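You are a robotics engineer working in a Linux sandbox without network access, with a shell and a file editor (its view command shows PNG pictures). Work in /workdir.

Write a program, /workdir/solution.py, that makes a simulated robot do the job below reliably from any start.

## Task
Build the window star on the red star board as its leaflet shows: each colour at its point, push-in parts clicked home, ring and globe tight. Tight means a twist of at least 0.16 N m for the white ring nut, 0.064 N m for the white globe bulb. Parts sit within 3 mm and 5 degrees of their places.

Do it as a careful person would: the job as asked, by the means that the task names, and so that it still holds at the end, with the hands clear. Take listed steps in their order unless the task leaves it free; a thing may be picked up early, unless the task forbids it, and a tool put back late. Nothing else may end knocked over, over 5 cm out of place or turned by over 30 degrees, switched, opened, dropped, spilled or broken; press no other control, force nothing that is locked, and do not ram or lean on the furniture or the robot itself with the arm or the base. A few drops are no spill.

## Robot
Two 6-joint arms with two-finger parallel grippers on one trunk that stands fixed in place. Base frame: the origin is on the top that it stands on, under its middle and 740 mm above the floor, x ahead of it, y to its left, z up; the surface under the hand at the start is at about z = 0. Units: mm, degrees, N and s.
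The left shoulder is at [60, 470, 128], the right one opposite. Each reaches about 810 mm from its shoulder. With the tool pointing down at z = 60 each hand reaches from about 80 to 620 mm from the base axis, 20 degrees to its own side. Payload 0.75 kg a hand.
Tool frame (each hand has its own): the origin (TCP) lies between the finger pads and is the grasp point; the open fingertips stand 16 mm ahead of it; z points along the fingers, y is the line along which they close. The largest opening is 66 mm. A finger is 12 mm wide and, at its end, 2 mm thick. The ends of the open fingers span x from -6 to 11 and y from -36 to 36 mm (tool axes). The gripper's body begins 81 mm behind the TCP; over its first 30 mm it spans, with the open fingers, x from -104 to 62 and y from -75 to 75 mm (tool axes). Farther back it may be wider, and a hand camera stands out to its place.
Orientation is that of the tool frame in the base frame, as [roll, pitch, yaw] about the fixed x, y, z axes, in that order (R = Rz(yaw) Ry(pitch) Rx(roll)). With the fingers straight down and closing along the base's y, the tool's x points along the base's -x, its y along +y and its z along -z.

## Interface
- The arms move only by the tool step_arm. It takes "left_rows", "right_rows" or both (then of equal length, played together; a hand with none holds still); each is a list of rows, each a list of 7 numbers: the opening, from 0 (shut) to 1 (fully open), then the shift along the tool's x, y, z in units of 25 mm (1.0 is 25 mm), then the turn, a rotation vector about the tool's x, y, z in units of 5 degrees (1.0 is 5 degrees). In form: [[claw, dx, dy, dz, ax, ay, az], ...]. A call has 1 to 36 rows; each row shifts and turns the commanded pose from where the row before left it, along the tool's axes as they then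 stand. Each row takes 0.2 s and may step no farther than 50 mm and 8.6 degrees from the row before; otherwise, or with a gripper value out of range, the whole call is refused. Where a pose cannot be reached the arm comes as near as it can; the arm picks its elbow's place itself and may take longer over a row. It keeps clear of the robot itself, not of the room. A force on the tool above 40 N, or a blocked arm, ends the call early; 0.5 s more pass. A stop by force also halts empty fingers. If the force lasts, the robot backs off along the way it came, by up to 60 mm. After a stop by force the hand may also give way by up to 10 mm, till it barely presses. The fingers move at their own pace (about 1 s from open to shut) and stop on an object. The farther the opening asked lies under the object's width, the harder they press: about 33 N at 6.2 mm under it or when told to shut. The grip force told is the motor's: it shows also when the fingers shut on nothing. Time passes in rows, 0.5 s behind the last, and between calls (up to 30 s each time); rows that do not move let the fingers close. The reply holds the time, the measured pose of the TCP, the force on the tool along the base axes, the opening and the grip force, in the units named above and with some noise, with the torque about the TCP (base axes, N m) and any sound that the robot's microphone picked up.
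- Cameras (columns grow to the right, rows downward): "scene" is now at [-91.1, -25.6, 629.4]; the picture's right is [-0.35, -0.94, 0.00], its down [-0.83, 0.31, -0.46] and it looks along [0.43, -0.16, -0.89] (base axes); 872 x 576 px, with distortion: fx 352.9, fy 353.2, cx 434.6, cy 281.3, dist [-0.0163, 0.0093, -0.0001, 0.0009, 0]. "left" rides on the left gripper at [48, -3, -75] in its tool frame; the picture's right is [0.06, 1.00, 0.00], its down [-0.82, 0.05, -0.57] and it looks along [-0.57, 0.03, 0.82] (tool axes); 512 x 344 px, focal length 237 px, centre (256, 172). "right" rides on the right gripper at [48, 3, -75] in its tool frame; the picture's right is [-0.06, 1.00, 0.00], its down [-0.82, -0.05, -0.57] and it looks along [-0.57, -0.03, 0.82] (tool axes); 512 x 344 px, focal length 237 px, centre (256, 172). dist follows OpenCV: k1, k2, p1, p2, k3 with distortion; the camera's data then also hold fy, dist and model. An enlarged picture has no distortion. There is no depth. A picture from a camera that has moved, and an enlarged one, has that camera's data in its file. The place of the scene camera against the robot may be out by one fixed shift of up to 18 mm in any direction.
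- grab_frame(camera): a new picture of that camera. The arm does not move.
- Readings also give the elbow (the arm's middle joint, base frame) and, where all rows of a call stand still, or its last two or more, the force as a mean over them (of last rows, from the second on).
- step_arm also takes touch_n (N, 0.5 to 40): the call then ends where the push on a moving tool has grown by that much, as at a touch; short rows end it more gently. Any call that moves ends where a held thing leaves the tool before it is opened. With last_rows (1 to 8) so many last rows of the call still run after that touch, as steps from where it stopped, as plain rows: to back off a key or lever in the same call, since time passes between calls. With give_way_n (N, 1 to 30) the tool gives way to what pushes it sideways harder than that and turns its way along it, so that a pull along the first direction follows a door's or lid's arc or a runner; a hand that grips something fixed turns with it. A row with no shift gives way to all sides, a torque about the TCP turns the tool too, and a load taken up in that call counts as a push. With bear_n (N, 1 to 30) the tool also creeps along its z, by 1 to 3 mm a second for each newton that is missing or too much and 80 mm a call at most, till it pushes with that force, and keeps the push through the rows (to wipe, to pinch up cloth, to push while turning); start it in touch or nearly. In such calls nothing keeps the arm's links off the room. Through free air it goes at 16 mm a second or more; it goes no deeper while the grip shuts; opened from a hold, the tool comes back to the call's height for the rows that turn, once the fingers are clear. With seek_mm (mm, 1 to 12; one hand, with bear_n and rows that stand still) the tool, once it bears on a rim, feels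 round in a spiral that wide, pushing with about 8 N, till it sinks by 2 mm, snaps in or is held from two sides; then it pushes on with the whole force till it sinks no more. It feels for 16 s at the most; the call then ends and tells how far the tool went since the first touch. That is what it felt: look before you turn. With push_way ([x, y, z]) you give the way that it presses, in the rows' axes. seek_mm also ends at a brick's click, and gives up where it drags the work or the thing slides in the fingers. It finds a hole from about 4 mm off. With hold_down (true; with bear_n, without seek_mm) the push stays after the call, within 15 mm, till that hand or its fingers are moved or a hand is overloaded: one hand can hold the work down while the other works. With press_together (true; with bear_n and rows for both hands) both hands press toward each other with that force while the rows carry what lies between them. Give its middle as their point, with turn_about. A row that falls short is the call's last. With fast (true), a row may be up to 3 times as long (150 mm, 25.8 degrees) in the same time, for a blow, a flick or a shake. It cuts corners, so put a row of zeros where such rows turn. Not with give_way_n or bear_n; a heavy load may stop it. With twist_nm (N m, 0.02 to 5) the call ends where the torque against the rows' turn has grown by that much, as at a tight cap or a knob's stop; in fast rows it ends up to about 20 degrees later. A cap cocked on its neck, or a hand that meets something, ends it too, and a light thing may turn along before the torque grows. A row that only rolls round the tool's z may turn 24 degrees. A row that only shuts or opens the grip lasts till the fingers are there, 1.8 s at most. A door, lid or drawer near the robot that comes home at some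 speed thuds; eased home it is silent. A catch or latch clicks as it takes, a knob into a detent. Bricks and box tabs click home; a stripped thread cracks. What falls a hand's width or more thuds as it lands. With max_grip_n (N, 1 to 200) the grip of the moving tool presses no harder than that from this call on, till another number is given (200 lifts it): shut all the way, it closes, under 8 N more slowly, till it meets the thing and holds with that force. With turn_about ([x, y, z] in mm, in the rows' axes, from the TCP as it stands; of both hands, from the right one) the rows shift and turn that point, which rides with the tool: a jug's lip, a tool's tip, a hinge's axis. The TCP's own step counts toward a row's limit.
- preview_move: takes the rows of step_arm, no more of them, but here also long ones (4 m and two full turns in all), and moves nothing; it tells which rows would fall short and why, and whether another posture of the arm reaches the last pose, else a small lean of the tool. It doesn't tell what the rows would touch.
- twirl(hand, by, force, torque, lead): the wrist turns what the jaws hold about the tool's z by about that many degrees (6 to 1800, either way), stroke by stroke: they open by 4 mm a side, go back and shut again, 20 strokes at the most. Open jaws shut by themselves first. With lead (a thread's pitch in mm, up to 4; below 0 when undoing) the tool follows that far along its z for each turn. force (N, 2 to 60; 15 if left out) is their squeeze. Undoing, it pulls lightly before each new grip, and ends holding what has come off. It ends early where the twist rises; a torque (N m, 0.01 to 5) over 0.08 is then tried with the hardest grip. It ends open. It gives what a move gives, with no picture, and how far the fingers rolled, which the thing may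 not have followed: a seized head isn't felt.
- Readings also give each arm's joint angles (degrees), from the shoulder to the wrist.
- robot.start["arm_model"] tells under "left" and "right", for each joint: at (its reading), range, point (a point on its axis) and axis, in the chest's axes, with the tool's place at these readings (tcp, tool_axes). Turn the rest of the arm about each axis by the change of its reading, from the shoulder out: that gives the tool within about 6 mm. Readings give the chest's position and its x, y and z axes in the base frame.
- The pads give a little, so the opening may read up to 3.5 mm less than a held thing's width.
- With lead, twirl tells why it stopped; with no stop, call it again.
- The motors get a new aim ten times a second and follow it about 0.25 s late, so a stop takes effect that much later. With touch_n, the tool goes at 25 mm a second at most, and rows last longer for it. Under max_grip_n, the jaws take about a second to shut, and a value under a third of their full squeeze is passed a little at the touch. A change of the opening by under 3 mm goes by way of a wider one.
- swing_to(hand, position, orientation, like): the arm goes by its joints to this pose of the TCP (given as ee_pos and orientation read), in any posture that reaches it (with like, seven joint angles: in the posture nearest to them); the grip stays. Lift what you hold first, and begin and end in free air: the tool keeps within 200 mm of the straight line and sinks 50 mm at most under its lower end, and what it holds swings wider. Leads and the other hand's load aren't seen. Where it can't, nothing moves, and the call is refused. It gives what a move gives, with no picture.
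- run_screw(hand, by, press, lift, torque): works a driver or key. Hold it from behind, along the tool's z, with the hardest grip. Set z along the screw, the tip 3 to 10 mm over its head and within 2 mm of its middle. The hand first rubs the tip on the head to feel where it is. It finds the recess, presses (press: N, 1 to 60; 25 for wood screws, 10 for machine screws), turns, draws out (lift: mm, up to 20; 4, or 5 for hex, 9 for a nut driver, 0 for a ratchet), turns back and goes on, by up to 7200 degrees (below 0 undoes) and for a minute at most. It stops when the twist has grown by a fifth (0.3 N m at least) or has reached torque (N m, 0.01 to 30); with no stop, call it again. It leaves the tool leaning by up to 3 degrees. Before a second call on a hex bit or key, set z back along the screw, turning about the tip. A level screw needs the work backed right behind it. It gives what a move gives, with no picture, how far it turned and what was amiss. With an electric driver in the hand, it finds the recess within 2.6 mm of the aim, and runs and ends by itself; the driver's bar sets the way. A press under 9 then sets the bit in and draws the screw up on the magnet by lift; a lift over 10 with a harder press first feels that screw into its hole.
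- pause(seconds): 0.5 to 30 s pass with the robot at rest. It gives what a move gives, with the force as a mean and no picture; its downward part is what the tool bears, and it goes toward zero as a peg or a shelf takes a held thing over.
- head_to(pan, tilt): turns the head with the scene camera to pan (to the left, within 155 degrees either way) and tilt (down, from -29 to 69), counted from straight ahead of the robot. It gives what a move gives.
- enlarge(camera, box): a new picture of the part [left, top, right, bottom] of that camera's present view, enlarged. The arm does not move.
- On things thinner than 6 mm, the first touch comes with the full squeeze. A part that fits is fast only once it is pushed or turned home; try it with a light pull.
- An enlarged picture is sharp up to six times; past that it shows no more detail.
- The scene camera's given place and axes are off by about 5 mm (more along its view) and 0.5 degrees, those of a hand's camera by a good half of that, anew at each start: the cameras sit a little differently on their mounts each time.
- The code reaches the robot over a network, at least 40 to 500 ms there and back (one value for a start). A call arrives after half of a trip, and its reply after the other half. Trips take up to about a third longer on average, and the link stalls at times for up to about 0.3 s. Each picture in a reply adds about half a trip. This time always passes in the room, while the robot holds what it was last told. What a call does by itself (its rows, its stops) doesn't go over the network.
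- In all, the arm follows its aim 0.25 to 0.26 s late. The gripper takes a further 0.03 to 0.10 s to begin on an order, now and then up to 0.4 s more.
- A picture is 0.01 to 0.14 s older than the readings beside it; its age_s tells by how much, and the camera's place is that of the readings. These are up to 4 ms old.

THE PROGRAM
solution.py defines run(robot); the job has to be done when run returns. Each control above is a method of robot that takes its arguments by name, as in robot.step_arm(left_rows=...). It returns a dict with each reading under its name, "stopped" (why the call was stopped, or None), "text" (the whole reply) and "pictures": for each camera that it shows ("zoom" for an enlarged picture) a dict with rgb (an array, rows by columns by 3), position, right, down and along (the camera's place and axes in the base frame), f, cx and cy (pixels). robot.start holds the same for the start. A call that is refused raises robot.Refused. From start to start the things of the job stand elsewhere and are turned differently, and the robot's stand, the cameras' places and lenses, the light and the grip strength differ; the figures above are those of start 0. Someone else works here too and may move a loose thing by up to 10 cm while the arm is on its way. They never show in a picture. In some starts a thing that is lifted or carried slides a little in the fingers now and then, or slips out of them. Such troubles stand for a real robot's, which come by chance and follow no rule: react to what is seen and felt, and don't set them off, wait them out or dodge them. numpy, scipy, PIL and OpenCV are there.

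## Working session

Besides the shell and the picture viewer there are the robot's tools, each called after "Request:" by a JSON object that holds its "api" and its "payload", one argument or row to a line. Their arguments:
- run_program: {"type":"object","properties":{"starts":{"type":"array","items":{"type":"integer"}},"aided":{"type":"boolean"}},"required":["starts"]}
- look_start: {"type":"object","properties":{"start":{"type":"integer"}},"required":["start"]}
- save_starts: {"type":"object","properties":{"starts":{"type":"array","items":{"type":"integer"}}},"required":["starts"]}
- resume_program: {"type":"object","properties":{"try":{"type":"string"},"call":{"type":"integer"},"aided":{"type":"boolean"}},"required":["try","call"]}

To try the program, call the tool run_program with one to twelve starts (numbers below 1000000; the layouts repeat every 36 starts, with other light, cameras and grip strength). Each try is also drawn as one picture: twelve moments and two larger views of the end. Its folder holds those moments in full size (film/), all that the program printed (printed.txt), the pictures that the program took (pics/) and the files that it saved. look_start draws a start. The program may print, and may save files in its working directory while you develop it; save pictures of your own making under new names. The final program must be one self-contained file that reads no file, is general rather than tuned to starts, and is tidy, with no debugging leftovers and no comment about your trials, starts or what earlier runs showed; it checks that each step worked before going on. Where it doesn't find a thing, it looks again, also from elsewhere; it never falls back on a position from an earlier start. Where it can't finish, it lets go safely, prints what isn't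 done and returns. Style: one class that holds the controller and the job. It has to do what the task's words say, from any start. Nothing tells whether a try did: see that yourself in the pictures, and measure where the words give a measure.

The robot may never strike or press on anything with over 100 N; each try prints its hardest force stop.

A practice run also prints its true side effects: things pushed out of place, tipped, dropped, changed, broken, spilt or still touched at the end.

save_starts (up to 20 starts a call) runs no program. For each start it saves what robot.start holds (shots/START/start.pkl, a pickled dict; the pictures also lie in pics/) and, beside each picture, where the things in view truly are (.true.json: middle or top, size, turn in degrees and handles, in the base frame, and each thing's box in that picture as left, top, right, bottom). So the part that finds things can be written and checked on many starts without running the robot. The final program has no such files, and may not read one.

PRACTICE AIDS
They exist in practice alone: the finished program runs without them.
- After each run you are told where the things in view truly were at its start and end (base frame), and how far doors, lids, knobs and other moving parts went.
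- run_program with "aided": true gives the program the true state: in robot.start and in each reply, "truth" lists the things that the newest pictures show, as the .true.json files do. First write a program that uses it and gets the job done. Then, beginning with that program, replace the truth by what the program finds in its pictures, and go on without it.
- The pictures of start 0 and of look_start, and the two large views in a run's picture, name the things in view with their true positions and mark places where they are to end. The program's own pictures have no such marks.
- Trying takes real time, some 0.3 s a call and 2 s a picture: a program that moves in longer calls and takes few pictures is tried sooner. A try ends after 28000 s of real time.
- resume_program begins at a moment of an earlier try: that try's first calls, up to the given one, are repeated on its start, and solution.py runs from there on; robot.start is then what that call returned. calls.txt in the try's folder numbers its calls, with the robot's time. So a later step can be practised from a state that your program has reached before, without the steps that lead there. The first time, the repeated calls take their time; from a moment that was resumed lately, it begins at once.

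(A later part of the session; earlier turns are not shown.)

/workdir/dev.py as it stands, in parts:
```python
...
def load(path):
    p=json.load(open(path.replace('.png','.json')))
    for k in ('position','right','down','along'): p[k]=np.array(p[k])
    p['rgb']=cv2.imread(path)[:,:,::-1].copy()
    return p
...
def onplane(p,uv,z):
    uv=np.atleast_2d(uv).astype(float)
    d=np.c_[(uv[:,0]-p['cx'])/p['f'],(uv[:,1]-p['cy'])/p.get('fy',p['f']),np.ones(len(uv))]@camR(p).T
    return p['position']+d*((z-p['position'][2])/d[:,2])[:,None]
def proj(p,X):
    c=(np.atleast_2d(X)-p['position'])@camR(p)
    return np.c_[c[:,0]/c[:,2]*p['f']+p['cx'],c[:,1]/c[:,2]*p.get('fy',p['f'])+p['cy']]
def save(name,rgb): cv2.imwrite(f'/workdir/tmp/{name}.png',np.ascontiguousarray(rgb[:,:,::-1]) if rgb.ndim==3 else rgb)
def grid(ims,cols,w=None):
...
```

Request:
{"api": "run_program", "payload": {
  "starts": [0],
  "aided": true
}}

```text
start 0: the program ran to its end; ended at 50 s after 51 calls; force stops 0; side effects: none; picture: runs/004_start0/film.png
truly, at the start (base frame, mm): gold star middle [404.0, 210.0, 19.0], turned -90.0 degrees; silver reflector cup middle [231.0, -189.0, 15.0], turned -25.0 degrees; silver reflector cup middle [390.0, -572.0, 7.0], turned -136.0 degrees; silver reflector cup middle [280.0, -388.0, 18.0], turned 171.0 degrees; silver reflector cup middle [440.0, -501.0, 18.0], turned 31.0 degrees; silver reflector cup middle [405.0, -255.0, 18.0], turned -90.0 degrees; glass fuse middle [229.0, -128.0, 3.0], turned 103.0 degrees; white lamp holder middle [269.0, -330.0, 36.0], turned -119.0 degrees; white ring nut middle [356.0, -464.0, 17.0], turned -138.0 degrees; white globe bulb middle [313.0, -259.0, 41.0], turned -29.0 degrees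; green lamp sleeve middle [194.0, -370.0, 20.0], turned -174.0 degrees; yellow push-in bulb middle [206.0, -521.0, 27.0], turned -13.0 degrees; green lamp sleeve middle [467.0, -284.0, 31.0], turned 113.0 degrees; red push-in bulb middle [514.0, -562.0, 27.0], turned 42.0 degrees; green lamp sleeve middle [298.0, -517.0, 31.0], turned 31.0 degrees; blue push-in bulb middle [384.0, -403.0, 38.0], turned 119.0 degrees
truly, at the end (base frame, mm): gold star middle [404.0, 210.0, 19.0], turned -90.0 degrees; silver reflector cup middle [231.0, -189.0, 15.0], turned -25.0 degrees; silver reflector cup middle [390.0, -572.0, 7.0], turned -136.0 degrees; silver reflector cup middle [280.0, -388.0, 18.0], turned 171.0 degrees; silver reflector cup middle [440.0, -501.0, 18.0], turned 31.0 degrees; silver reflector cup middle [405.0, -255.0, 18.0], turned -90.0 degrees; glass fuse middle [229.0, -128.0, 3.0], turned 103.0 degrees; white lamp holder middle [269.0, -330.0, 36.0], turned -119.0 degrees; white ring nut middle [356.0, -464.0, 17.0], turned -138.0 degrees; white globe bulb middle [313.0, -259.0, 41.0], turned -29.0 degrees; green lamp sleeve middle [194.0, -370.0, 20.0], turned -174.0 degrees; yellow push-in bulb middle [206.0, -521.0, 27.0], turned -13.0 degrees; green lamp sleeve middle [467.0, -284.0, 31.0], turned 113.0 degrees; red push-in bulb middle [514.0, -562.0, 27.0], turned 42.0 degrees; green lamp sleeve middle [298.0, -517.0, 31.0], turned 31.0 degrees; blue push-in bulb middle [384.0, -403.0, 38.0], turned 119.0 degrees
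90.0, -572.0, 7.0], 'size': [38.0, 37.0, 14.0], 'yaw': -136.0, 'tilt': 0, 'foot_top_z': [0.0, 14.0]}, {'name': 'silver reflector cup', 'centre': [280.0, -388.0, 18.0], 'size': [38.0, 37.0, 14.0], 'yaw': 171.0, 'tilt': 0, 'foot_top_z': [11.0, 25.0]}, {'name': 'silver reflector cup', 'centre': [440.0, -501.0, 18.0], 'size': [38.0, 37.0, 14.0], 'yaw': 31.0, 'tilt': 0, 'foot_top_z': [11.0, 25.0]}, {'name': 'silver reflector cup', 'centre': [405.0, -255.0, 18.0], 'size': [38.0, 37.0, 14.0], 'yaw': -90.0, 'tilt': 0, 'foot_top_z': [11.0, 25.0]}, {'name': 'glass fuse', 'centre': [229.0, -128.0, 3.0], 'size': [32.0, 6.0, 6.0], 'yaw': 103.0, 'tilt': 0, 'foot_top_z': [0.0, 6.0]}, {'name': 'white lamp holder', 'centre': [269.0, -330.0, 36.0], 'size': [38.0, 36.0, 50.0], 'yaw': -119.0, 'tilt': 0, 'foot_top_z': [11.0, 61.0]}, {'name': 'white ring nut', 'centre': [356.0, -464.0, 17.0], 'size': [45.0, 45.0, 12.0], 'yaw': -138.0, 'tilt': 0, 'foot_top_z': [11.0, 23.0]}, {'name': 'white globe bulb', 'centre': [313.0, -259.0, 41.0], 'size': [40.0, 40.0, 60.0], 'yaw': -29.0, 'tilt': 0, 'foot_top_z': [11.0, 71.0]}, {'name': 'green lamp sleeve', 'centre': [194.0, -370.0, 20.0], 'size': [22.0, 22.0, 40.0], 'yaw': -174.0, 'tilt': 0, 'foot_top_z': [0.0, 40.0]}, {'name': 'yellow push-in bulb', 'centre': [206.0, -521.0, 27.0], 'size': [19.0, 18.0, 54.0], 'yaw': -13.0, 'tilt': 0, 'foot_top_z': [0.0, 54.0]}, {'name': 'green lamp sleeve', 'centre': [467.0, -284.0, 31.0], 'size': [22.0, 22.0, 40.0], 'yaw': 113.0, 'tilt': 0, 'foot_top_z': [11.0, 51.0]}, {'name': 'red push-in bulb', 'centre': [514.0, -562.0, 27.0], 'size': [19.0, 18.0, 54.0], 'yaw': 42.0, 'tilt': 0, 'foot_top_z': [0.0, 54.0]}, {'name': 'green lamp sleeve', 'centre': [298.0, -517.0, 31.0], 'size': [22.0, 22.0, 40.0], 'yaw': 31.0, 'tilt':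 0, 'foot_top_z': [11.0, 51.0]}, {'name': 'blue push-in bulb', 'centre': [384.0, -403.0, 38.0], 'size': [19.0, 18.0, 54.0], 'yaw': 119.0, 'tilt': 0, 'foot_top_z': [11.0, 65.0]}], 'pictures': {}}
dict_keys(['stopped', 'text', 'taken', 'truth', 'pictures']) 40.957399129867554
2.00 times; it has an f, cx and cy of its own (344, 512, 3) 41.726808309555054
1.00 times; it has an f, cx and cy of its own (344, 512, 3) 42.37227272987366
1.00 times; it has an f, cx and cy of its own (344, 512, 3) 43.01935958862305
shut t 49.4 [374.2, -110.5, 175.6] [-178.5, -1.1, -179.9] F [2.5, 2.8, 1.3] [-0.01, 0.1, 0.0] [48.9, 25.8, 0.0, 63.7, -0.1, 92.5, 48.7] 0.0 None wall 44.5
45.24642539024353
46.8739116191864
```

```bash
cd /workdir; cat runs/004_start0/printed.txt | cut -c1-200; ls runs/004_start0/pics/*.png
```

```text
/workdir/runs/004_start0 ['.link', 'solution.py', 'printed.txt', 'pics']
start t 0.0 [324.0, -359.7, 257.7] [-179.5, -1.0, -179.9] F [-0.9, 0.0, -0.2] [-0.01, -0.07, 0.01] [22.7, -12.9, 0.0, 98.3, -0.1, 95.8, 22.6] 65.9 None wall 0.0
zero t 0.9 [323.5, -359.8, 257.9] [-179.4, -1.2, -179.9] F [-1.9, -0.8, -1.8] [0.02, -0.07, 0.0] [22.7, -12.9, 0.0, 98.3, -0.1, 96.0, 22.6] 65.9 None wall 0.8
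zero t 1.8 [323.5, -359.8, 258.0] [-179.4, -1.2, -179.9] F [-2.0, -1.7, -0.6] [0.06, -0.03, 0.01] [22.7, -12.8, 0.0, 98.3, -0.1, 96.0, 22.6] 65.9 None wall 1.6
big t 4.6 [371.3, -116.4, 178.9] [-178.6, -1.3, -179.8] F [-5.3, -7.7, -2.7] [-0.05, -0.06, 0.09] [48.6, 24.4, 0.0, 65.2, 0.1, 92.4, 48.3] 65.9 None wall 3.6
zero t 5.5 [372.2, -115.7, 179.0] [-178.6, -1.3, -179.9] F [-5.5, -7.9, -3.6] [-0.01, -0.05, 0.1] [48.6, 24.6, 0.0, 65.0, 0.1, 92.4, 48.4] 65.9 None wall 4.3
zero t 6.5 [372.2, -115.5, 179.1] [-178.7, -1.3, -179.9] F [-6.0, -7.8, -3.8] [0.02, -0.05, 0.09] [48.6, 24.6, 0.0, 64.9, 0.1, 92.4, 48.4] 65.9 None wall 6.0
zero t 7.5 [372.3, -115.4, 179.2] [-178.7, -1.3, -179.9] F [-5.5, -6.8, -2.6] [0.02, -0.07, 0.1] [48.6, 24.6, 0.0, 64.9, 0.1, 92.4, 48.4] 65.9 None wall 6.7
ax1 1 t 8.4 [372.3, -115.0, 179.4] [-178.7, -1.2, -179.9] F [-3.2, -5.8, -0.5] [-0.06, 0.03, 0.11] [48.6, 24.6, 0.0, 64.9, 0.1, 92.3, 48.4] 65.9 None wall 7.4
ax1 1 t 9.4 [372.3, -114.9, 179.4] [-178.7, -1.2, -179.9] F [-3.1, -4.6, -1.1] [-0.02, 0.04, 0.08] [48.6, 24.6, 0.0, 64.9, 0.1, 92.3, 48.5] 65.9 None wall 8.1
ax1 1 t 10.3 [371.2, -113.9, 179.1] [-178.7, -1.2, -179.9] F [-6.1, -8.5, -3.2] [0.0, -0.03, 0.06] [48.8, 24.6, 0.0, 64.8, 0.1, 92.3, 48.6] 65.9 None wall 8.6
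ax1 1 t 11.2 [370.8, -113.4, 179.2] [-178.8, -1.2, -179.9] F [-2.5, -4.3, -1.5] [-0.02, -0.02, 0.11] [48.9, 24.6, 0.0, 64.8, 0.1, 92.3, 48.7] 65.9 None wall 9.2
ax1 -1 t 12.2 [371.0, -113.4, 179.5] [-178.8, -1.2, -179.9] F [-4.4, -6.1, -2.3] [-0.08, 0.01, 0.05] [48.9, 24.6, 0.0, 64.8, 0.1, 92.3, 48.7] 65.9 None wall 10.6
ax1 -1 t 13.1 [371.3, -113.3, 178.5] [-178.7, -1.2, -179.9] F [-6.0, -7.6, -3.7] [-0.05, -0.04, 0.06] [48.9, 24.8, 0.0, 64.7, 0.1, 92.3, 48.7] 65.9 None wall 11.2
ax1 -1 t 14.1 [371.9, -112.6, 178.2] [-178.8, -1.2, -179.9] F [-6.5, -7.6, -3.5] [0.06, -0.08, -0.03] [48.9, 24.9, 0.0, 64.6, 0.1, 92.3, 48.7] 65.9 None wall 11.8
ax1 -1 t 15.0 [372.3, -112.1, 177.8] [-178.7, -1.2, -179.9] F [-6.9, -7.7, -3.6] [0.06, -0.06, -0.03] [48.9, 25.1, 0.0, 64.3, 0.1, 92.4, 48.7] 65.9 None wall 12.5
ax1 -1 t 15.9 [372.6, -111.2, 177.3] [-178.7, -1.2, -179.9] F [-7.1, -8.1, -3.6] [0.04, -0.07, -0.06] [48.9, 25.3, 0.0, 64.0, 0.1, 92.4, 48.7] 65.9 None wall 13.1
ax1 -1 t 16.9 [372.8, -111.1, 177.4] [-178.7, -1.2, -179.9] F [-7.1, -7.9, -2.8] [0.04, -0.05, -0.04] [48.9, 25.3, 0.0, 64.0, 0.1, 92.4, 48.7] 65.9 None wall 14.0
ax1 1 t 17.9 [372.9, -111.0, 177.4] [-178.8, -1.2, -179.9] F [-6.0, -6.2, -1.9] [-0.04, 0.04, -0.05] [48.9, 25.4, 0.0, 64.0, 0.1, 92.4, 48.7] 65.9 None wall 15.5
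ax1 1 t 19.1 [373.0, -110.9, 177.5] [-178.8, -1.2, -179.9] F [-2.5, -0.3, -0.8] [-0.08, 0.01, -0.04] [48.9, 25.4, 0.0, 63.9, 0.1, 92.4, 48.7] 65.9 None wall 16.3
ax2 1 t 20.1 [372.8, -111.1, 177.5] [-178.7, -1.2, -179.9] F [-5.7, -8.0, -2.9] [0.06, -0.07, 0.0] [48.9, 25.4, 0.0, 63.9, 0.1, 92.5, 48.7] 65.9 None wall 17.2
ax2 1 t 21.0 [372.9, -111.0, 177.2] [-178.7, -1.3, -179.9] F [-6.2, -7.2, -2.2] [0.03, -0.01, 0.02] [48.9, 25.4, 0.0, 63.9, 0.1, 92.5, 48.7] 65.9 None wall 18.1
ax2 1 t 22.0 [373.8, -110.1, 176.8] [-178.7, -1.2, -179.9] F [-7.4, -8.7, -3.2] [0.04, -0.09, 0.06] [48.9, 25.7, 0.0, 63.6, 0.1, 92.5, 48.7] 65.9 None wall 18.9
ax2 1 t 22.9 [374.4, -109.5, 177.1] [-178.7, -1.2, -179.9] F [-6.9, -8.0, -2.6] [0.07, -0.04, 0.09] [48.9, 25.9, 0.0, 63.2, 0.1, 92.7, 48.7] 65.9 None wall 20.4
ax2 -1 t 23.9 [374.6, -109.2, 177.2] [-178.8, -1.2, -179.9] F [-0.3, -1.1, -0.5] [-0.06, 0.05, 0.11] [48.9, 25.9, 0.0, 63.1, 0.1, 92.6, 48.7] 65.9 None wall 21.0
ax2 -1 t 24.9 [374.6, -109.0, 177.1] [-178.8, -1.1, -179.9] F [-0.7, 0.3, 0.8] [-0.05, 0.05, 0.04] [48.9, 25.9, 0.0, 63.1, 0.1, 92.6, 48.7] 65.9 None wall 21.8
ax2 -1 t 25.8 [374.5, -109.0, 177.1] [-178.8, -1.1, -179.9] F [1.5, 1.9, 1.0] [-0.05, 0.0, 0.02] [48.9, 25.9, 0.0, 63.1, 0.1, 92.6, 48.7] 65.9 None wall 22.5
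ax2 -1 t 26.8 [374.5, -109.1, 176.6] [-178.8, -1.2, -179.9] F [5.3, 4.6, 3.0] [-0.07, 0.09, 0.0] [48.9, 25.9, 0.0, 63.2, 0.1, 92.5, 48.8] 65.9 None wall 23.3
ax2 -1 t 27.8 [374.1, -109.3, 174.9] [-178.7, -1.3, -179.9] F [4.9, 5.2, 2.3] [-0.05, 0.02, -0.02] [48.9, 25.9, 0.0, 63.6, 0.1, 92.3, 48.8] 65.9 None wall 24.2
ax2 -1 t 28.8 [373.6, -109.9, 173.8] [-178.6, -1.4, -179.9] F [6.6, 7.0, 2.8] [-0.09, 0.03, -0.02] [48.9, 25.9, 0.0, 63.9, 0.1, 92.3, 48.8] 65.9 None wall 25.9
ax2 1 t 29.8 [373.6, -110.0, 173.7] [-178.6, -1.4, -179.9] F [3.4, 3.4, 1.6] [-0.03, -0.01, -0.01] [48.9, 25.9, 0.0, 63.9, 0.1, 92.3, 48.8] 65.9 None wall 26.5
ax2 1 t 30.7 [373.6, -110.0, 173.8] [-178.6, -1.4, -179.9] F [0.9, 2.3, 0.3] [0.02, -0.01, -0.03] [48.9, 25.9, 0.0, 63.9, 0.1, 92.3, 48.7] 65.9 None wall 27.2
ax3 1 t 31.7 [373.6, -110.0, 173.8] [-178.6, -1.4, -179.9] F [1.6, 1.6, 1.0] [-0.01, -0.08, -0.02] [48.9, 25.8, 0.0, 63.9, 0.1, 92.3, 48.7] 65.9 None wall 27.9
ax3 1 t 32.7 [373.7, -109.9, 173.8] [-178.6, -1.4, -179.9] F [2.6, 3.9, 0.5] [-0.1, 0.02, -0.01] [48.9, 25.8, 0.0, 63.9, 0.1, 92.2, 48.7] 65.9 None wall 28.7
ax3 1 t 33.6 [374.1, -109.5, 173.8] [-178.7, -1.2, -179.9] F [4.2, 4.9, 2.4] [-0.06, 0.07, -0.01] [48.9, 25.8, 0.0, 63.9, 0.1, 92.0, 48.7] 65.9 None wall 29.4
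ax3 1 t 34.6 [374.3, -109.1, 172.6] [-178.8, -1.2, -179.9] F [5.9, 5.6, 3.7] [-0.1, 0.09, 0.01] [48.9, 25.8, 0.0, 64.1, 0.1, 91.7, 48.7] 65.9 None wall 31.2
ax3 -1 t 35.5 [374.2, -109.2, 172.6] [-178.8, -1.2, -179.9] F [1.9, 3.1, 0.6] [0.05, -0.07, -0.01] [48.9, 25.8, 0.0, 64.2, 0.1, 91.8, 48.7] 65.9 None wall 31.8
ax3 -1 t 36.5 [373.7, -110.0, 172.5] [-178.6, -1.4, -179.9] F [-0.8, -1.8, -1.9] [0.06, -0.08, 0.01] [48.9, 25.8, 0.0, 64.2, 0.1, 92.0, 48.7] 65.9 None wall 32.4
ax3 -1 t 37.4 [373.3, -110.4, 172.7] [-178.5, -1.5, -179.9] F [1.1, 1.2, -1.6] [0.07, -0.07, 0.01] [48.9, 25.8, 0.0, 64.2, 0.1, 92.2, 48.7] 65.9 None wall 33.1
ax3 -1 t 38.4 [373.3, -110.4, 172.8] [-178.5, -1.5, -179.9] F [0.2, 0.8, -0.7] [0.04, -0.09, 0.01] [48.9, 25.8, 0.0, 64.2, 0.1, 92.2, 48.7] 65.9 None wall 33.7
ax3 -1 t 39.4 [372.6, -111.0, 172.9] [-178.4, -1.6, -179.9] F [0.1, -0.7, -2.7] [0.03, -0.06, -0.02] [48.9, 25.8, 0.0, 64.1, 0.1, 92.4, 48.7] 65.9 None wall 34.5
ax3 -1 t 40.3 [372.2, -111.7, 173.3] [-178.2, -1.7, -179.9] F [-3.0, -4.3, -4.0] [0.06, -0.08, 0.03] [48.9, 25.8, 0.0, 64.1, 0.1, 92.7, 48.7] 65.9 None wall 36.0
ax3 1 t 41.2 [372.4, -111.2, 174.9] [-178.3, -1.7, -179.9] F [-2.4, -2.2, -2.2] [-0.06, 0.08, -0.01] [48.9, 25.8, 0.0, 63.8, 0.1, 92.8, 48.7] 65.9 None wall 36.6
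ax3 1 t 42.1 [372.7, -110.8, 175.0] [-178.4, -1.6, -179.9] F [-1.1, -2.1, -1.2] [-0.08, 0.03, -0.02] [48.9, 25.8, 0.0, 63.8, 0.1, 92.7, 48.7] 65.9 None wall 37.1
pause t 45.9 [373.1, -110.5, 175.3] [-178.5, -1.5, -179.9] F [-1.6, -1.2, -0.9] [-0.07, 0.04, -0.03] [48.9, 25.8, 0.0, 63.7, 0.1, 92.7, 48.7] 65.9 None wall 39.0
{'stopped': None, 'text': 'right hand would fall short: row 4, 5, 6, 7, 8, 9, 10 (row 4: the arm is stretched; short by 12.0 mm and 0.0 degrees; no clear posture reaches the last pose from here)', 'ri
dict_keys(['stopped', 'text', 'taken', 'truth', 'pictures']) 40.957399129867554
2.00 times; it has an f, cx and cy of its own (344, 512, 3) 41.726808309555054
1.00 times; it has an f, cx and cy of its own (344, 512, 3) 42.37227272987366
1.00 times; it has an f, cx and cy of its own (344, 512, 3) 43.01935958862305
shut t 49.4 [374.2, -110.5, 175.6] [-178.5, -1.1, -179.9] F [2.5, 2.8, 1.3] [-0.01, 0.1, 0.0] [48.9, 25.8, 0.0, 63.7, -0.1, 92.5, 48.7] 0.0 None wall 44.5
45.24642539024353
46.8739116191864
runs/004_start0/pics/000_left.png
runs/004_start0/pics/000_right.png
runs/004_start0/pics/000_scene.png
runs/004_start0/pics/053_right.png
runs/004_start0/pics/054_zoom.png
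runs/004_start0/pics/055_zoom.png
runs/004_start0/pics/056_zoom.png
runs/004_start0/pics/058_right.png
runs/004_start0/pics/059_scene.png
```

```bash
cd /workdir; python3 - <<'E'
from dev import *
save('a',grid([load(f'runs/004_start0/pics/{n}.png')['rgb'] for n in ('053_right','054_zoom','055_zoom','058_right')],2,768))
E
cat runs/004_start0/pics/05[3-6]*.json; grep -o "'stopped': None.*" runs/004_start0/printed.txt | cut -c1-700
```

```text
{"position": [327.3, -107.0, 251.3], "right": [0.0579, 0.9979, -0.0283], "down": [0.8317, -0.0326, 0.5543], "along": [0.5523, -0.0556, -0.8318], "f": 236.8, "cx": 256.0, "cy": 172.0, "age_s": 0.021}{"position": [327.3, -107.0, 251.3], "right": [0.0579, 0.9979, -0.0282], "down": [0.8316, -0.0327, 0.5544], "along": [0.5524, -0.0555, -0.8318], "f": 473.7, "cx": 256.0, "cy": 172.0, "age_s": 0.021}{"position": [327.3, -107.0, 251.3], "right": [0.0579, 0.9979, -0.0281], "down": [0.8316, -0.0327, 0.5545], "along": [0.5524, -0.0554, -0.8318], "f": 236.8, "cx": 256.0, "cy": 172.0, "age_s": 0.037}{"position": [327.3, -107.0, 251.4], "right": [0.0579, 0.998, -0.028], "down": [0.8316, -0.0328, 0.5545], "along": [0.5525, -0.0554, -0.8317], "f": 236.8, "cx": 256.0, "cy": 172.0, "age_s": 0.03}'stopped': None, 'text': 'right hand would fall short: row 4, 5, 6, 7, 8, 9, 10 (row 4: the arm is stretched; short by 12.0 mm and 0.0 degrees; no clear posture reaches the last pose from here)', 'right hand would fall short': 'row 4, 5, 6, 7, 8, 9, 10 (row 4: the arm is stretched; short by 12.0 mm and 0.0 degrees; no clear posture reaches the last pose from here)', 'truth': [{'name': 'gold star', 'centre': [404.0, 210.0, 19.0], 'size': [224.0, 213.0, 16.0], 'yaw': -90.0, 'tilt': 0, 'foot_top_z': [11.0, 27.0]}, {'name': 'silver reflector cup', 'centre': [231.0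, -189.0, 15.0], 'size': [38.0, 37.0, 14.0], 'yaw': -25.0, 'tilt': 45, 'foot_top_z': [-7.0, 37.0]}, {'name': 'silver reflector cup', '
```

View /workdir/tmp/a.png

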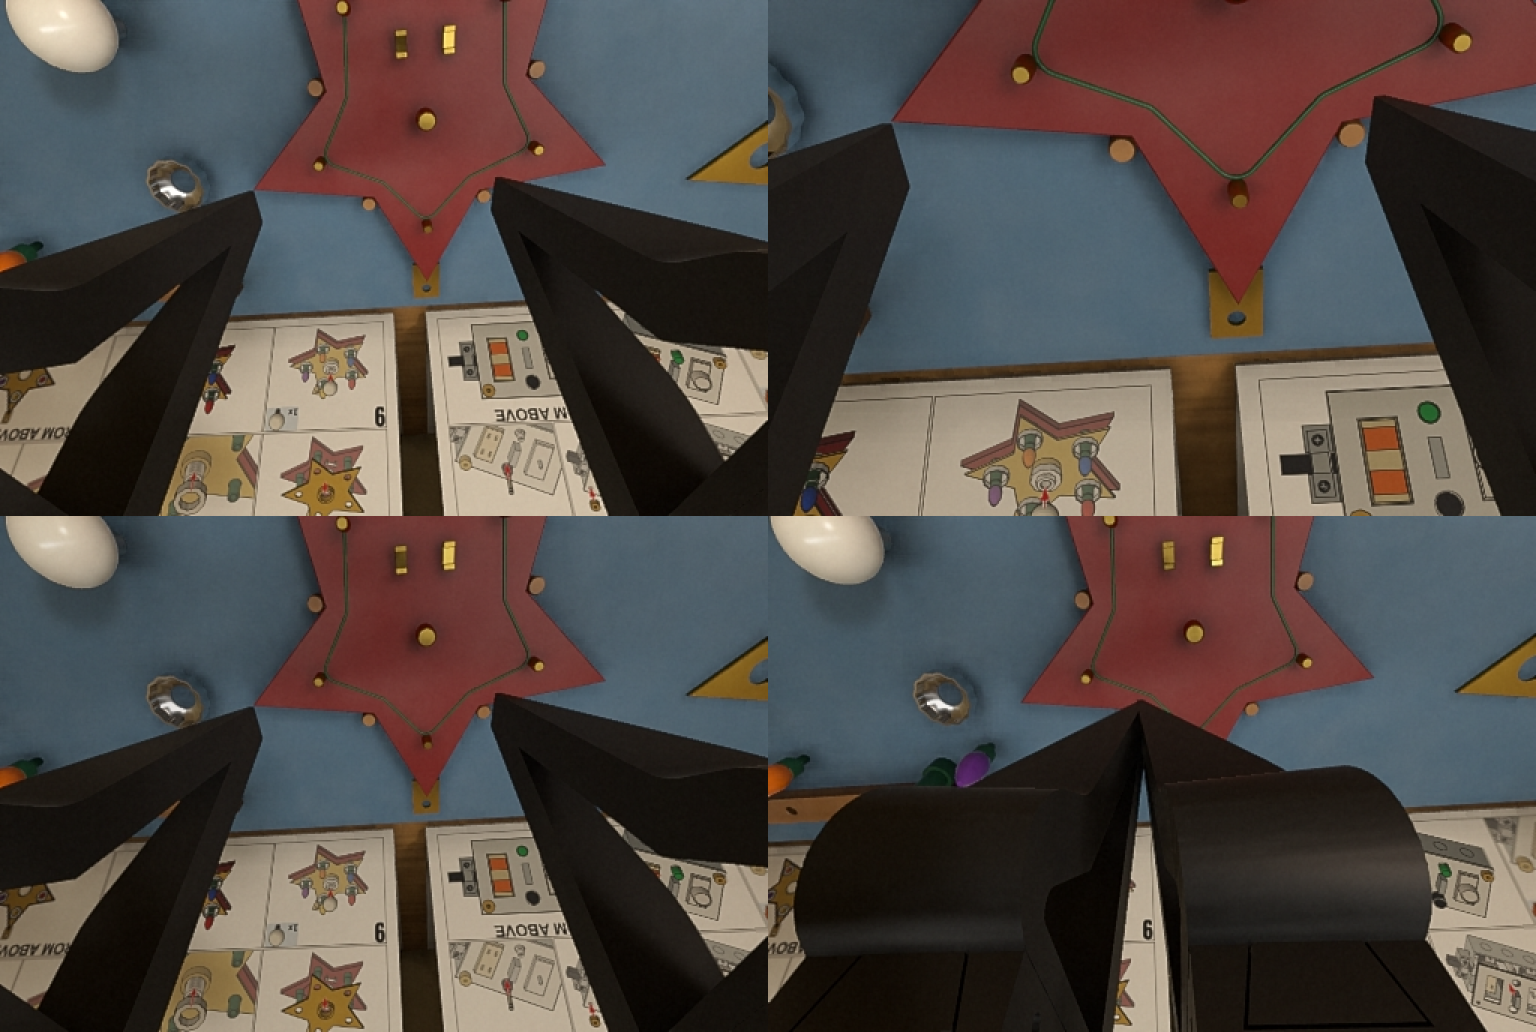

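View /workdir/runs/004_start0/pics/059_scene.png

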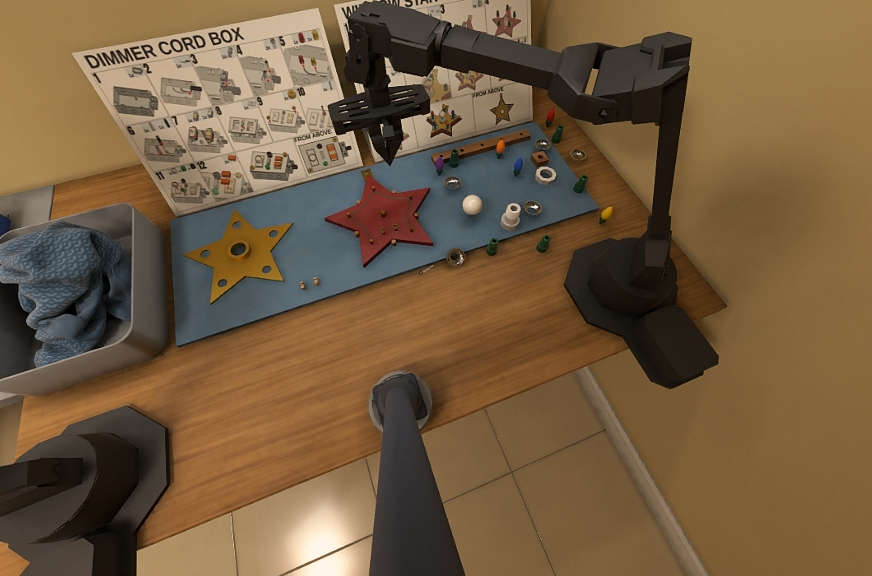

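```bash
cd /workdir; python3 - <<'E'
from dev import *
from scipy.optimize import least_squares
# calibrate scene cam of run 003 with truth
obs=[('010',[352,392],[269,-330,61]),('010',[183,377],[313,-259,51]),('010',[470,249],[356,-464,23]),('010',[624,266],[298,-517,51]),('010',[497,515],[194,-370,40]),('010',[109,166],[467,-284,51]),
('011',[316,291],[404-11.27,210,27]),('011',[331,107],[404-11.27+118,210,14]),('011',[137,566],[404-11.27-95.5,210+69.4,14]),('011',[502,445],[404-11.27-95.5,210-69.4,14]),('011',[579,169],[404-11.27+36.5,210-112.2,14])]
P={k:load(f'runs/003_start0/pics/{k}_zoom.png') for k in ('003','009','010','011')}
def fix(p,x):
    p=dict(p); R=Rot.from_rotvec(x[3:6]).as_matrix()
    for k in ('right','down','along'): p[k]=R@p[k]
    p['position']=p['position']+x[:3]; return p
f=lambda x: np.concatenate([proj(fix(P[k],x),X)[0]-uv for k,uv,X in obs])
r=least_squares(f,np.zeros(6)); print(r.x[:3],np.degrees(r.x[3:]),r.fun)
x=r.x
p=fix(P['009'],x)
print(onplane(p,[[211,65],[572,143],[591,488],[352,180],[470,305],[342,459],[141,407],[163,233]],23))
print(onplane(p,[[293,314],[242,163],[459,211],[460,410],[214,489],[86,321],[287,415],[361,392]],23))
p=fix(P['010'],x)
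print('mat',onplane(p,[[412,52],[699,384]],11), 'wall',onplane(p,[[520,0],[872,352]],0),'leaf',onplane(p,[[0,143],[400,47]],0))
print('rack',onplane(p,[[19,176],[31,200],[384,79],[401,99]],23),'stand',onplane(p,[[404,175],[450,161],[478,190],[432,205]],23))
p=fix(P['011'],x)
print('mat',onplane(p,[[38,155]],11),'leaf',onplane(p,[[70,135],[600,0]],0))
p=fix(P['003'],x)
b=onplane(p,[[783,499],[440,577]],0);print(b)
for z in range(180,300,15):
    t=onplane(p,[[66,144],[737,33]],z); e=b[0]-b[1]; e/=np.linalg.norm(e); print(z,t.ravel(),(t[1]-b[0])@e, np.linalg.norm(t[1]-b[0]),np.linalg.norm(t[1]-t[0]))
print('corner',onplane(p,[[772,325],[60,470]],0))
E
```

```text
[ -6.71   9.43 -10.98] [-0.23 -0.02 -0.62] [ 0.13  0.12 -0.7   0.59 -0.19  1.29 -0.18 -1.06  0.45 -0.47 -0.18 -0.72  0.51  0.26  0.36 -0.73 -0.72 -0.85  0.46  1.65 -0.01 -0.2 ]
[[ 497.36  -85.39   23.  ]
 [ 411.21 -203.59   23.  ]
 [ 271.14 -158.32   23.  ]
 [ 423.01 -120.89   23.  ]
 [ 354.27 -144.13   23.  ]
 [ 310.24  -84.73   23.  ]
 [ 353.41  -26.58   23.  ]
 [ 423.28  -49.8    23.  ]]
[[ 372.35  -84.69   23.  ]
 [ 445.17  -84.65   23.  ]
 [ 395.35 -153.56   23.  ]
 [ 314.54 -127.34   23.  ]
 [ 314.08  -42.29   23.  ]
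 [ 394.79  -16.07   23.  ]
 [ 333.09  -72.04   23.  ]
 [ 333.11  -97.99   23.  ]]
mat [[ 532.38 -536.01   11.  ]
 [ 237.75 -534.75   11.  ]] wall [[ 565.91 -647.84    0.  ]
 [ 227.4  -649.37    0.  ]] leaf [[ 556.71 -248.93    0.  ]
 [ 550.44 -539.96    0.  ]]
rack [[ 503.06 -241.81   23.  ]
 [ 481.71 -241.44   23.  ]
 [ 503.69 -494.91   23.  ]
 [ 482.99 -495.1    23.  ]] stand [[ 422.57 -460.75   23.  ]
 [ 423.28 -493.54   23.  ]
 [ 396.02 -495.71   23.  ]
 [ 394.87 -463.1    23.  ]]
mat [[532.02 344.49  11.  ]] leaf [[550.44 337.54   0.  ]
 [549.13  79.73   0.  ]]
[[ 551.68 -541.77    0.  ]
 [ 560.86 -290.68    0.  ]]
180 [ 871.46 -136.68  180.    873.41 -656.27  180.  ] 102.67146400588128 386.0266156052363 519.593849169635
195 [ 840.89 -133.03  195.    842.77 -635.85  195.  ] 83.3870128167162 362.7777402590772 502.82644230046617
210 [ 810.31 -129.38  210.    812.13 -615.43  210.  ] 64.10256162755101 342.57832826804616 486.0590354312972
225 [ 779.74 -125.73  225.    781.49 -595.01  225.  ] 44.81811043838593 325.99572768668804 469.2916285621285
240 [ 749.16 -122.08  240.    750.86 -574.6   240.  ] 25.533659249220737 313.6042079446872 452.5242216929596
255 [ 718.59 -118.43  255.    720.22 -554.18  255.  ] 6.249208060055658 305.91349318206477 435.7568148237908
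270 [ 688.01 -114.78  270.    689.58 -533.76  270.  ] -13.035243129109421 303.281408399343 418.989407954622
285 [ 657.43 -111.13  285.    658.94 -513.35  285.  ] -32.31969431827451 305.838587084956 402.22200108545326
corner [[ 741.74 -646.39    0.  ]
 [ 756.58  -80.5     0.  ]]
```

```bash
cd /workdir; mkdir -p src exp; cat > exp/base.py <<'E'
import pickle, time
import numpy as np
from scipy.spatial.transform import Rotation as Rot
np.set_printoptions(precision=1, suppress=True, linewidth=170)
def Rz(a): return Rot.from_euler('z',a,degrees=True).as_matrix()
def Ry(a): return Rot.from_euler('y',a,degrees=True).as_matrix()
def Rx(a): return Rot.from_euler('x',a,degrees=True).as_matrix()
DOWN=np.diag([-1.,1,-1])
class B:
    def __init__(s,robot):
        s.robot=robot; s.r=robot.start; s.log=[('start',{},s.strip(robot.start))]; s.open={'left':1,'right':1}; s.t0=time.time()
        s.cmd={h:s.pose(h) for h in ('left','right')}
    def strip(s,r):
        d={k:v for k,v in r.items() if k!='pictures'}
        d['pictures']={c:{k:v for k,v in p.items() if k!='rgb'} for c,p in r.get('pictures',{}).items()}
        return d
    def call(s,name,**k):
        r=getattr(s.robot,name)(**k); s.log.append((name,k,s.strip(r)))
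        if 'clock' in r: s.r=r
        return r
    def pose(s,h): return np.array(s.r[h+'_ee_pos']), Rot.from_euler('xyz',s.r[h+'_orientation'],degrees=True).as_matrix()
    def show(s,tag,h='right'):
        r=s.r
        extra={k:v for k,v in r.items() if not k.startswith(('left_','right_','chest','head','right joints','left joints')) and k not in('text','clock','truth','pictures') and v is not None}
        print(tag,'t',r['clock'],r[h+'_ee_pos'],r[h+'_orientation'],'F',r[h+'_wrist_force'],r[h+'_moment'],'w',r[h+'_gripper_width'],r[h+'_finger_force'],extra,'wall',round(time.time()-s.t0))
    def go(s,h,p,R=None,speed=40,frm='cmd',hold=0,**k):
        p0,R0=s.cmd[h] if frm=='cmd' else s.pose(h)
        if R is None: R=R0
        p=np.array(p,float); w=Rot.from_matrix(R0.T@R).as_rotvec(degrees=True)
        n=int(max(1,np.ceil(np.linalg.norm(p-p0)/speed),np.ceil(np.linalg.norm(w)/8)))
        rows=[]
        for i in range(n):
            Ri=R0@Rot.from_rotvec(w*i/n,degrees=True).as_matrix()
            rows.append([s.open[h]]+list(Ri.T@(p-p0)/n/25)+list(w/n/5))
        rows+=[[s.open[h],0,0,0,0,0,0]]*hold
        rows=[[float(v) for v in r] for r in rows]
        for i in range(0,len(rows),36):
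            r=s.call('step_arm',**{h+'_rows':rows[i:i+36]},**k)
            if r['stopped']: break
        s.cmd[h]=(p,R) if not r['stopped'] else s.pose(h)
        s.log[-1][2]['cmd']=(p,R)
        return r
    def save(s): pickle.dump(s.log,open('log.pkl','wb'))
E
cat > exp/e1.py <<'E'
def run(robot):
    b=B(robot); rng=np.random.default_rng(1)
    if b.pose('left')[0][1]<300: b.go('left',[300,420,300],DOWN)
    h='right'
    b.go(h,[250,-500,330],DOWN)
    b.call('head_to',pan=-15,tilt=52)
    p=b.call('grab_frame',camera='scene')['pictures']['scene']
    def zoom(X,z):
        c=(np.array(X)-p['position'])@np.array([p['right'],p['down'],p['along']]).T
        u,v=c[0]/c[2]*p['f']+p['cx'],c[1]/c[2]*p['f']+p['cy']; w=436/z; hh=288/z
        b.call('enlarge',camera='scene',box=[int(u-w),int(v-hh),int(u+w),int(v+hh)])
    zoom([372,-85,20],1100/p['f']); zoom([390,210,20],1100/p['f']); zoom([620,-330,120],1500/p['f'])
    for X in ([450,-330,20],[450,-500,20],[280,-300,20],[280,-500,20]): zoom(X,1700/p['f'])
    b.go(h,[300,-300,200],DOWN)
    for i in range(36):
        yaw=-100+i*7
        R=Rot.from_rotvec(rng.uniform(-10,10,3)*[1,1,0],degrees=True).as_matrix()@Rz(yaw)@DOWN
        pos=np.array([350,-110,105])+rng.uniform(-1,1,3)*[30,30,15]+Rz(yaw)@[-15,0,0]
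        b.go(h,pos,R); b.show(i)
        b.call('grab_frame',camera=h)
    for i in range(16):
        # look at the board from afar
        pos=np.array([rng.uniform(200,480),rng.uniform(-480,-250),rng.uniform(120,170)]) if i<12 else np.array([rng.uniform(180,220),rng.uniform(-150,0),rng.uniform(110,140)])
        d=np.array([372,-85,20])-pos
        yaw=np.degrees(np.arctan2(d[1],d[0])); tilt=np.degrees(np.arctan2(np.hypot(d[0],d[1])+60,-d[2]+60))
        R=Rz(yaw)@Ry(-min(max(tilt-15,0),40))@DOWN
        b.go(h,pos,R); b.show(i)
        b.call('grab_frame',camera=h)
    b.save()
E
cat exp/base.py exp/e1.py > solution.py
```

```text
(no output)
```

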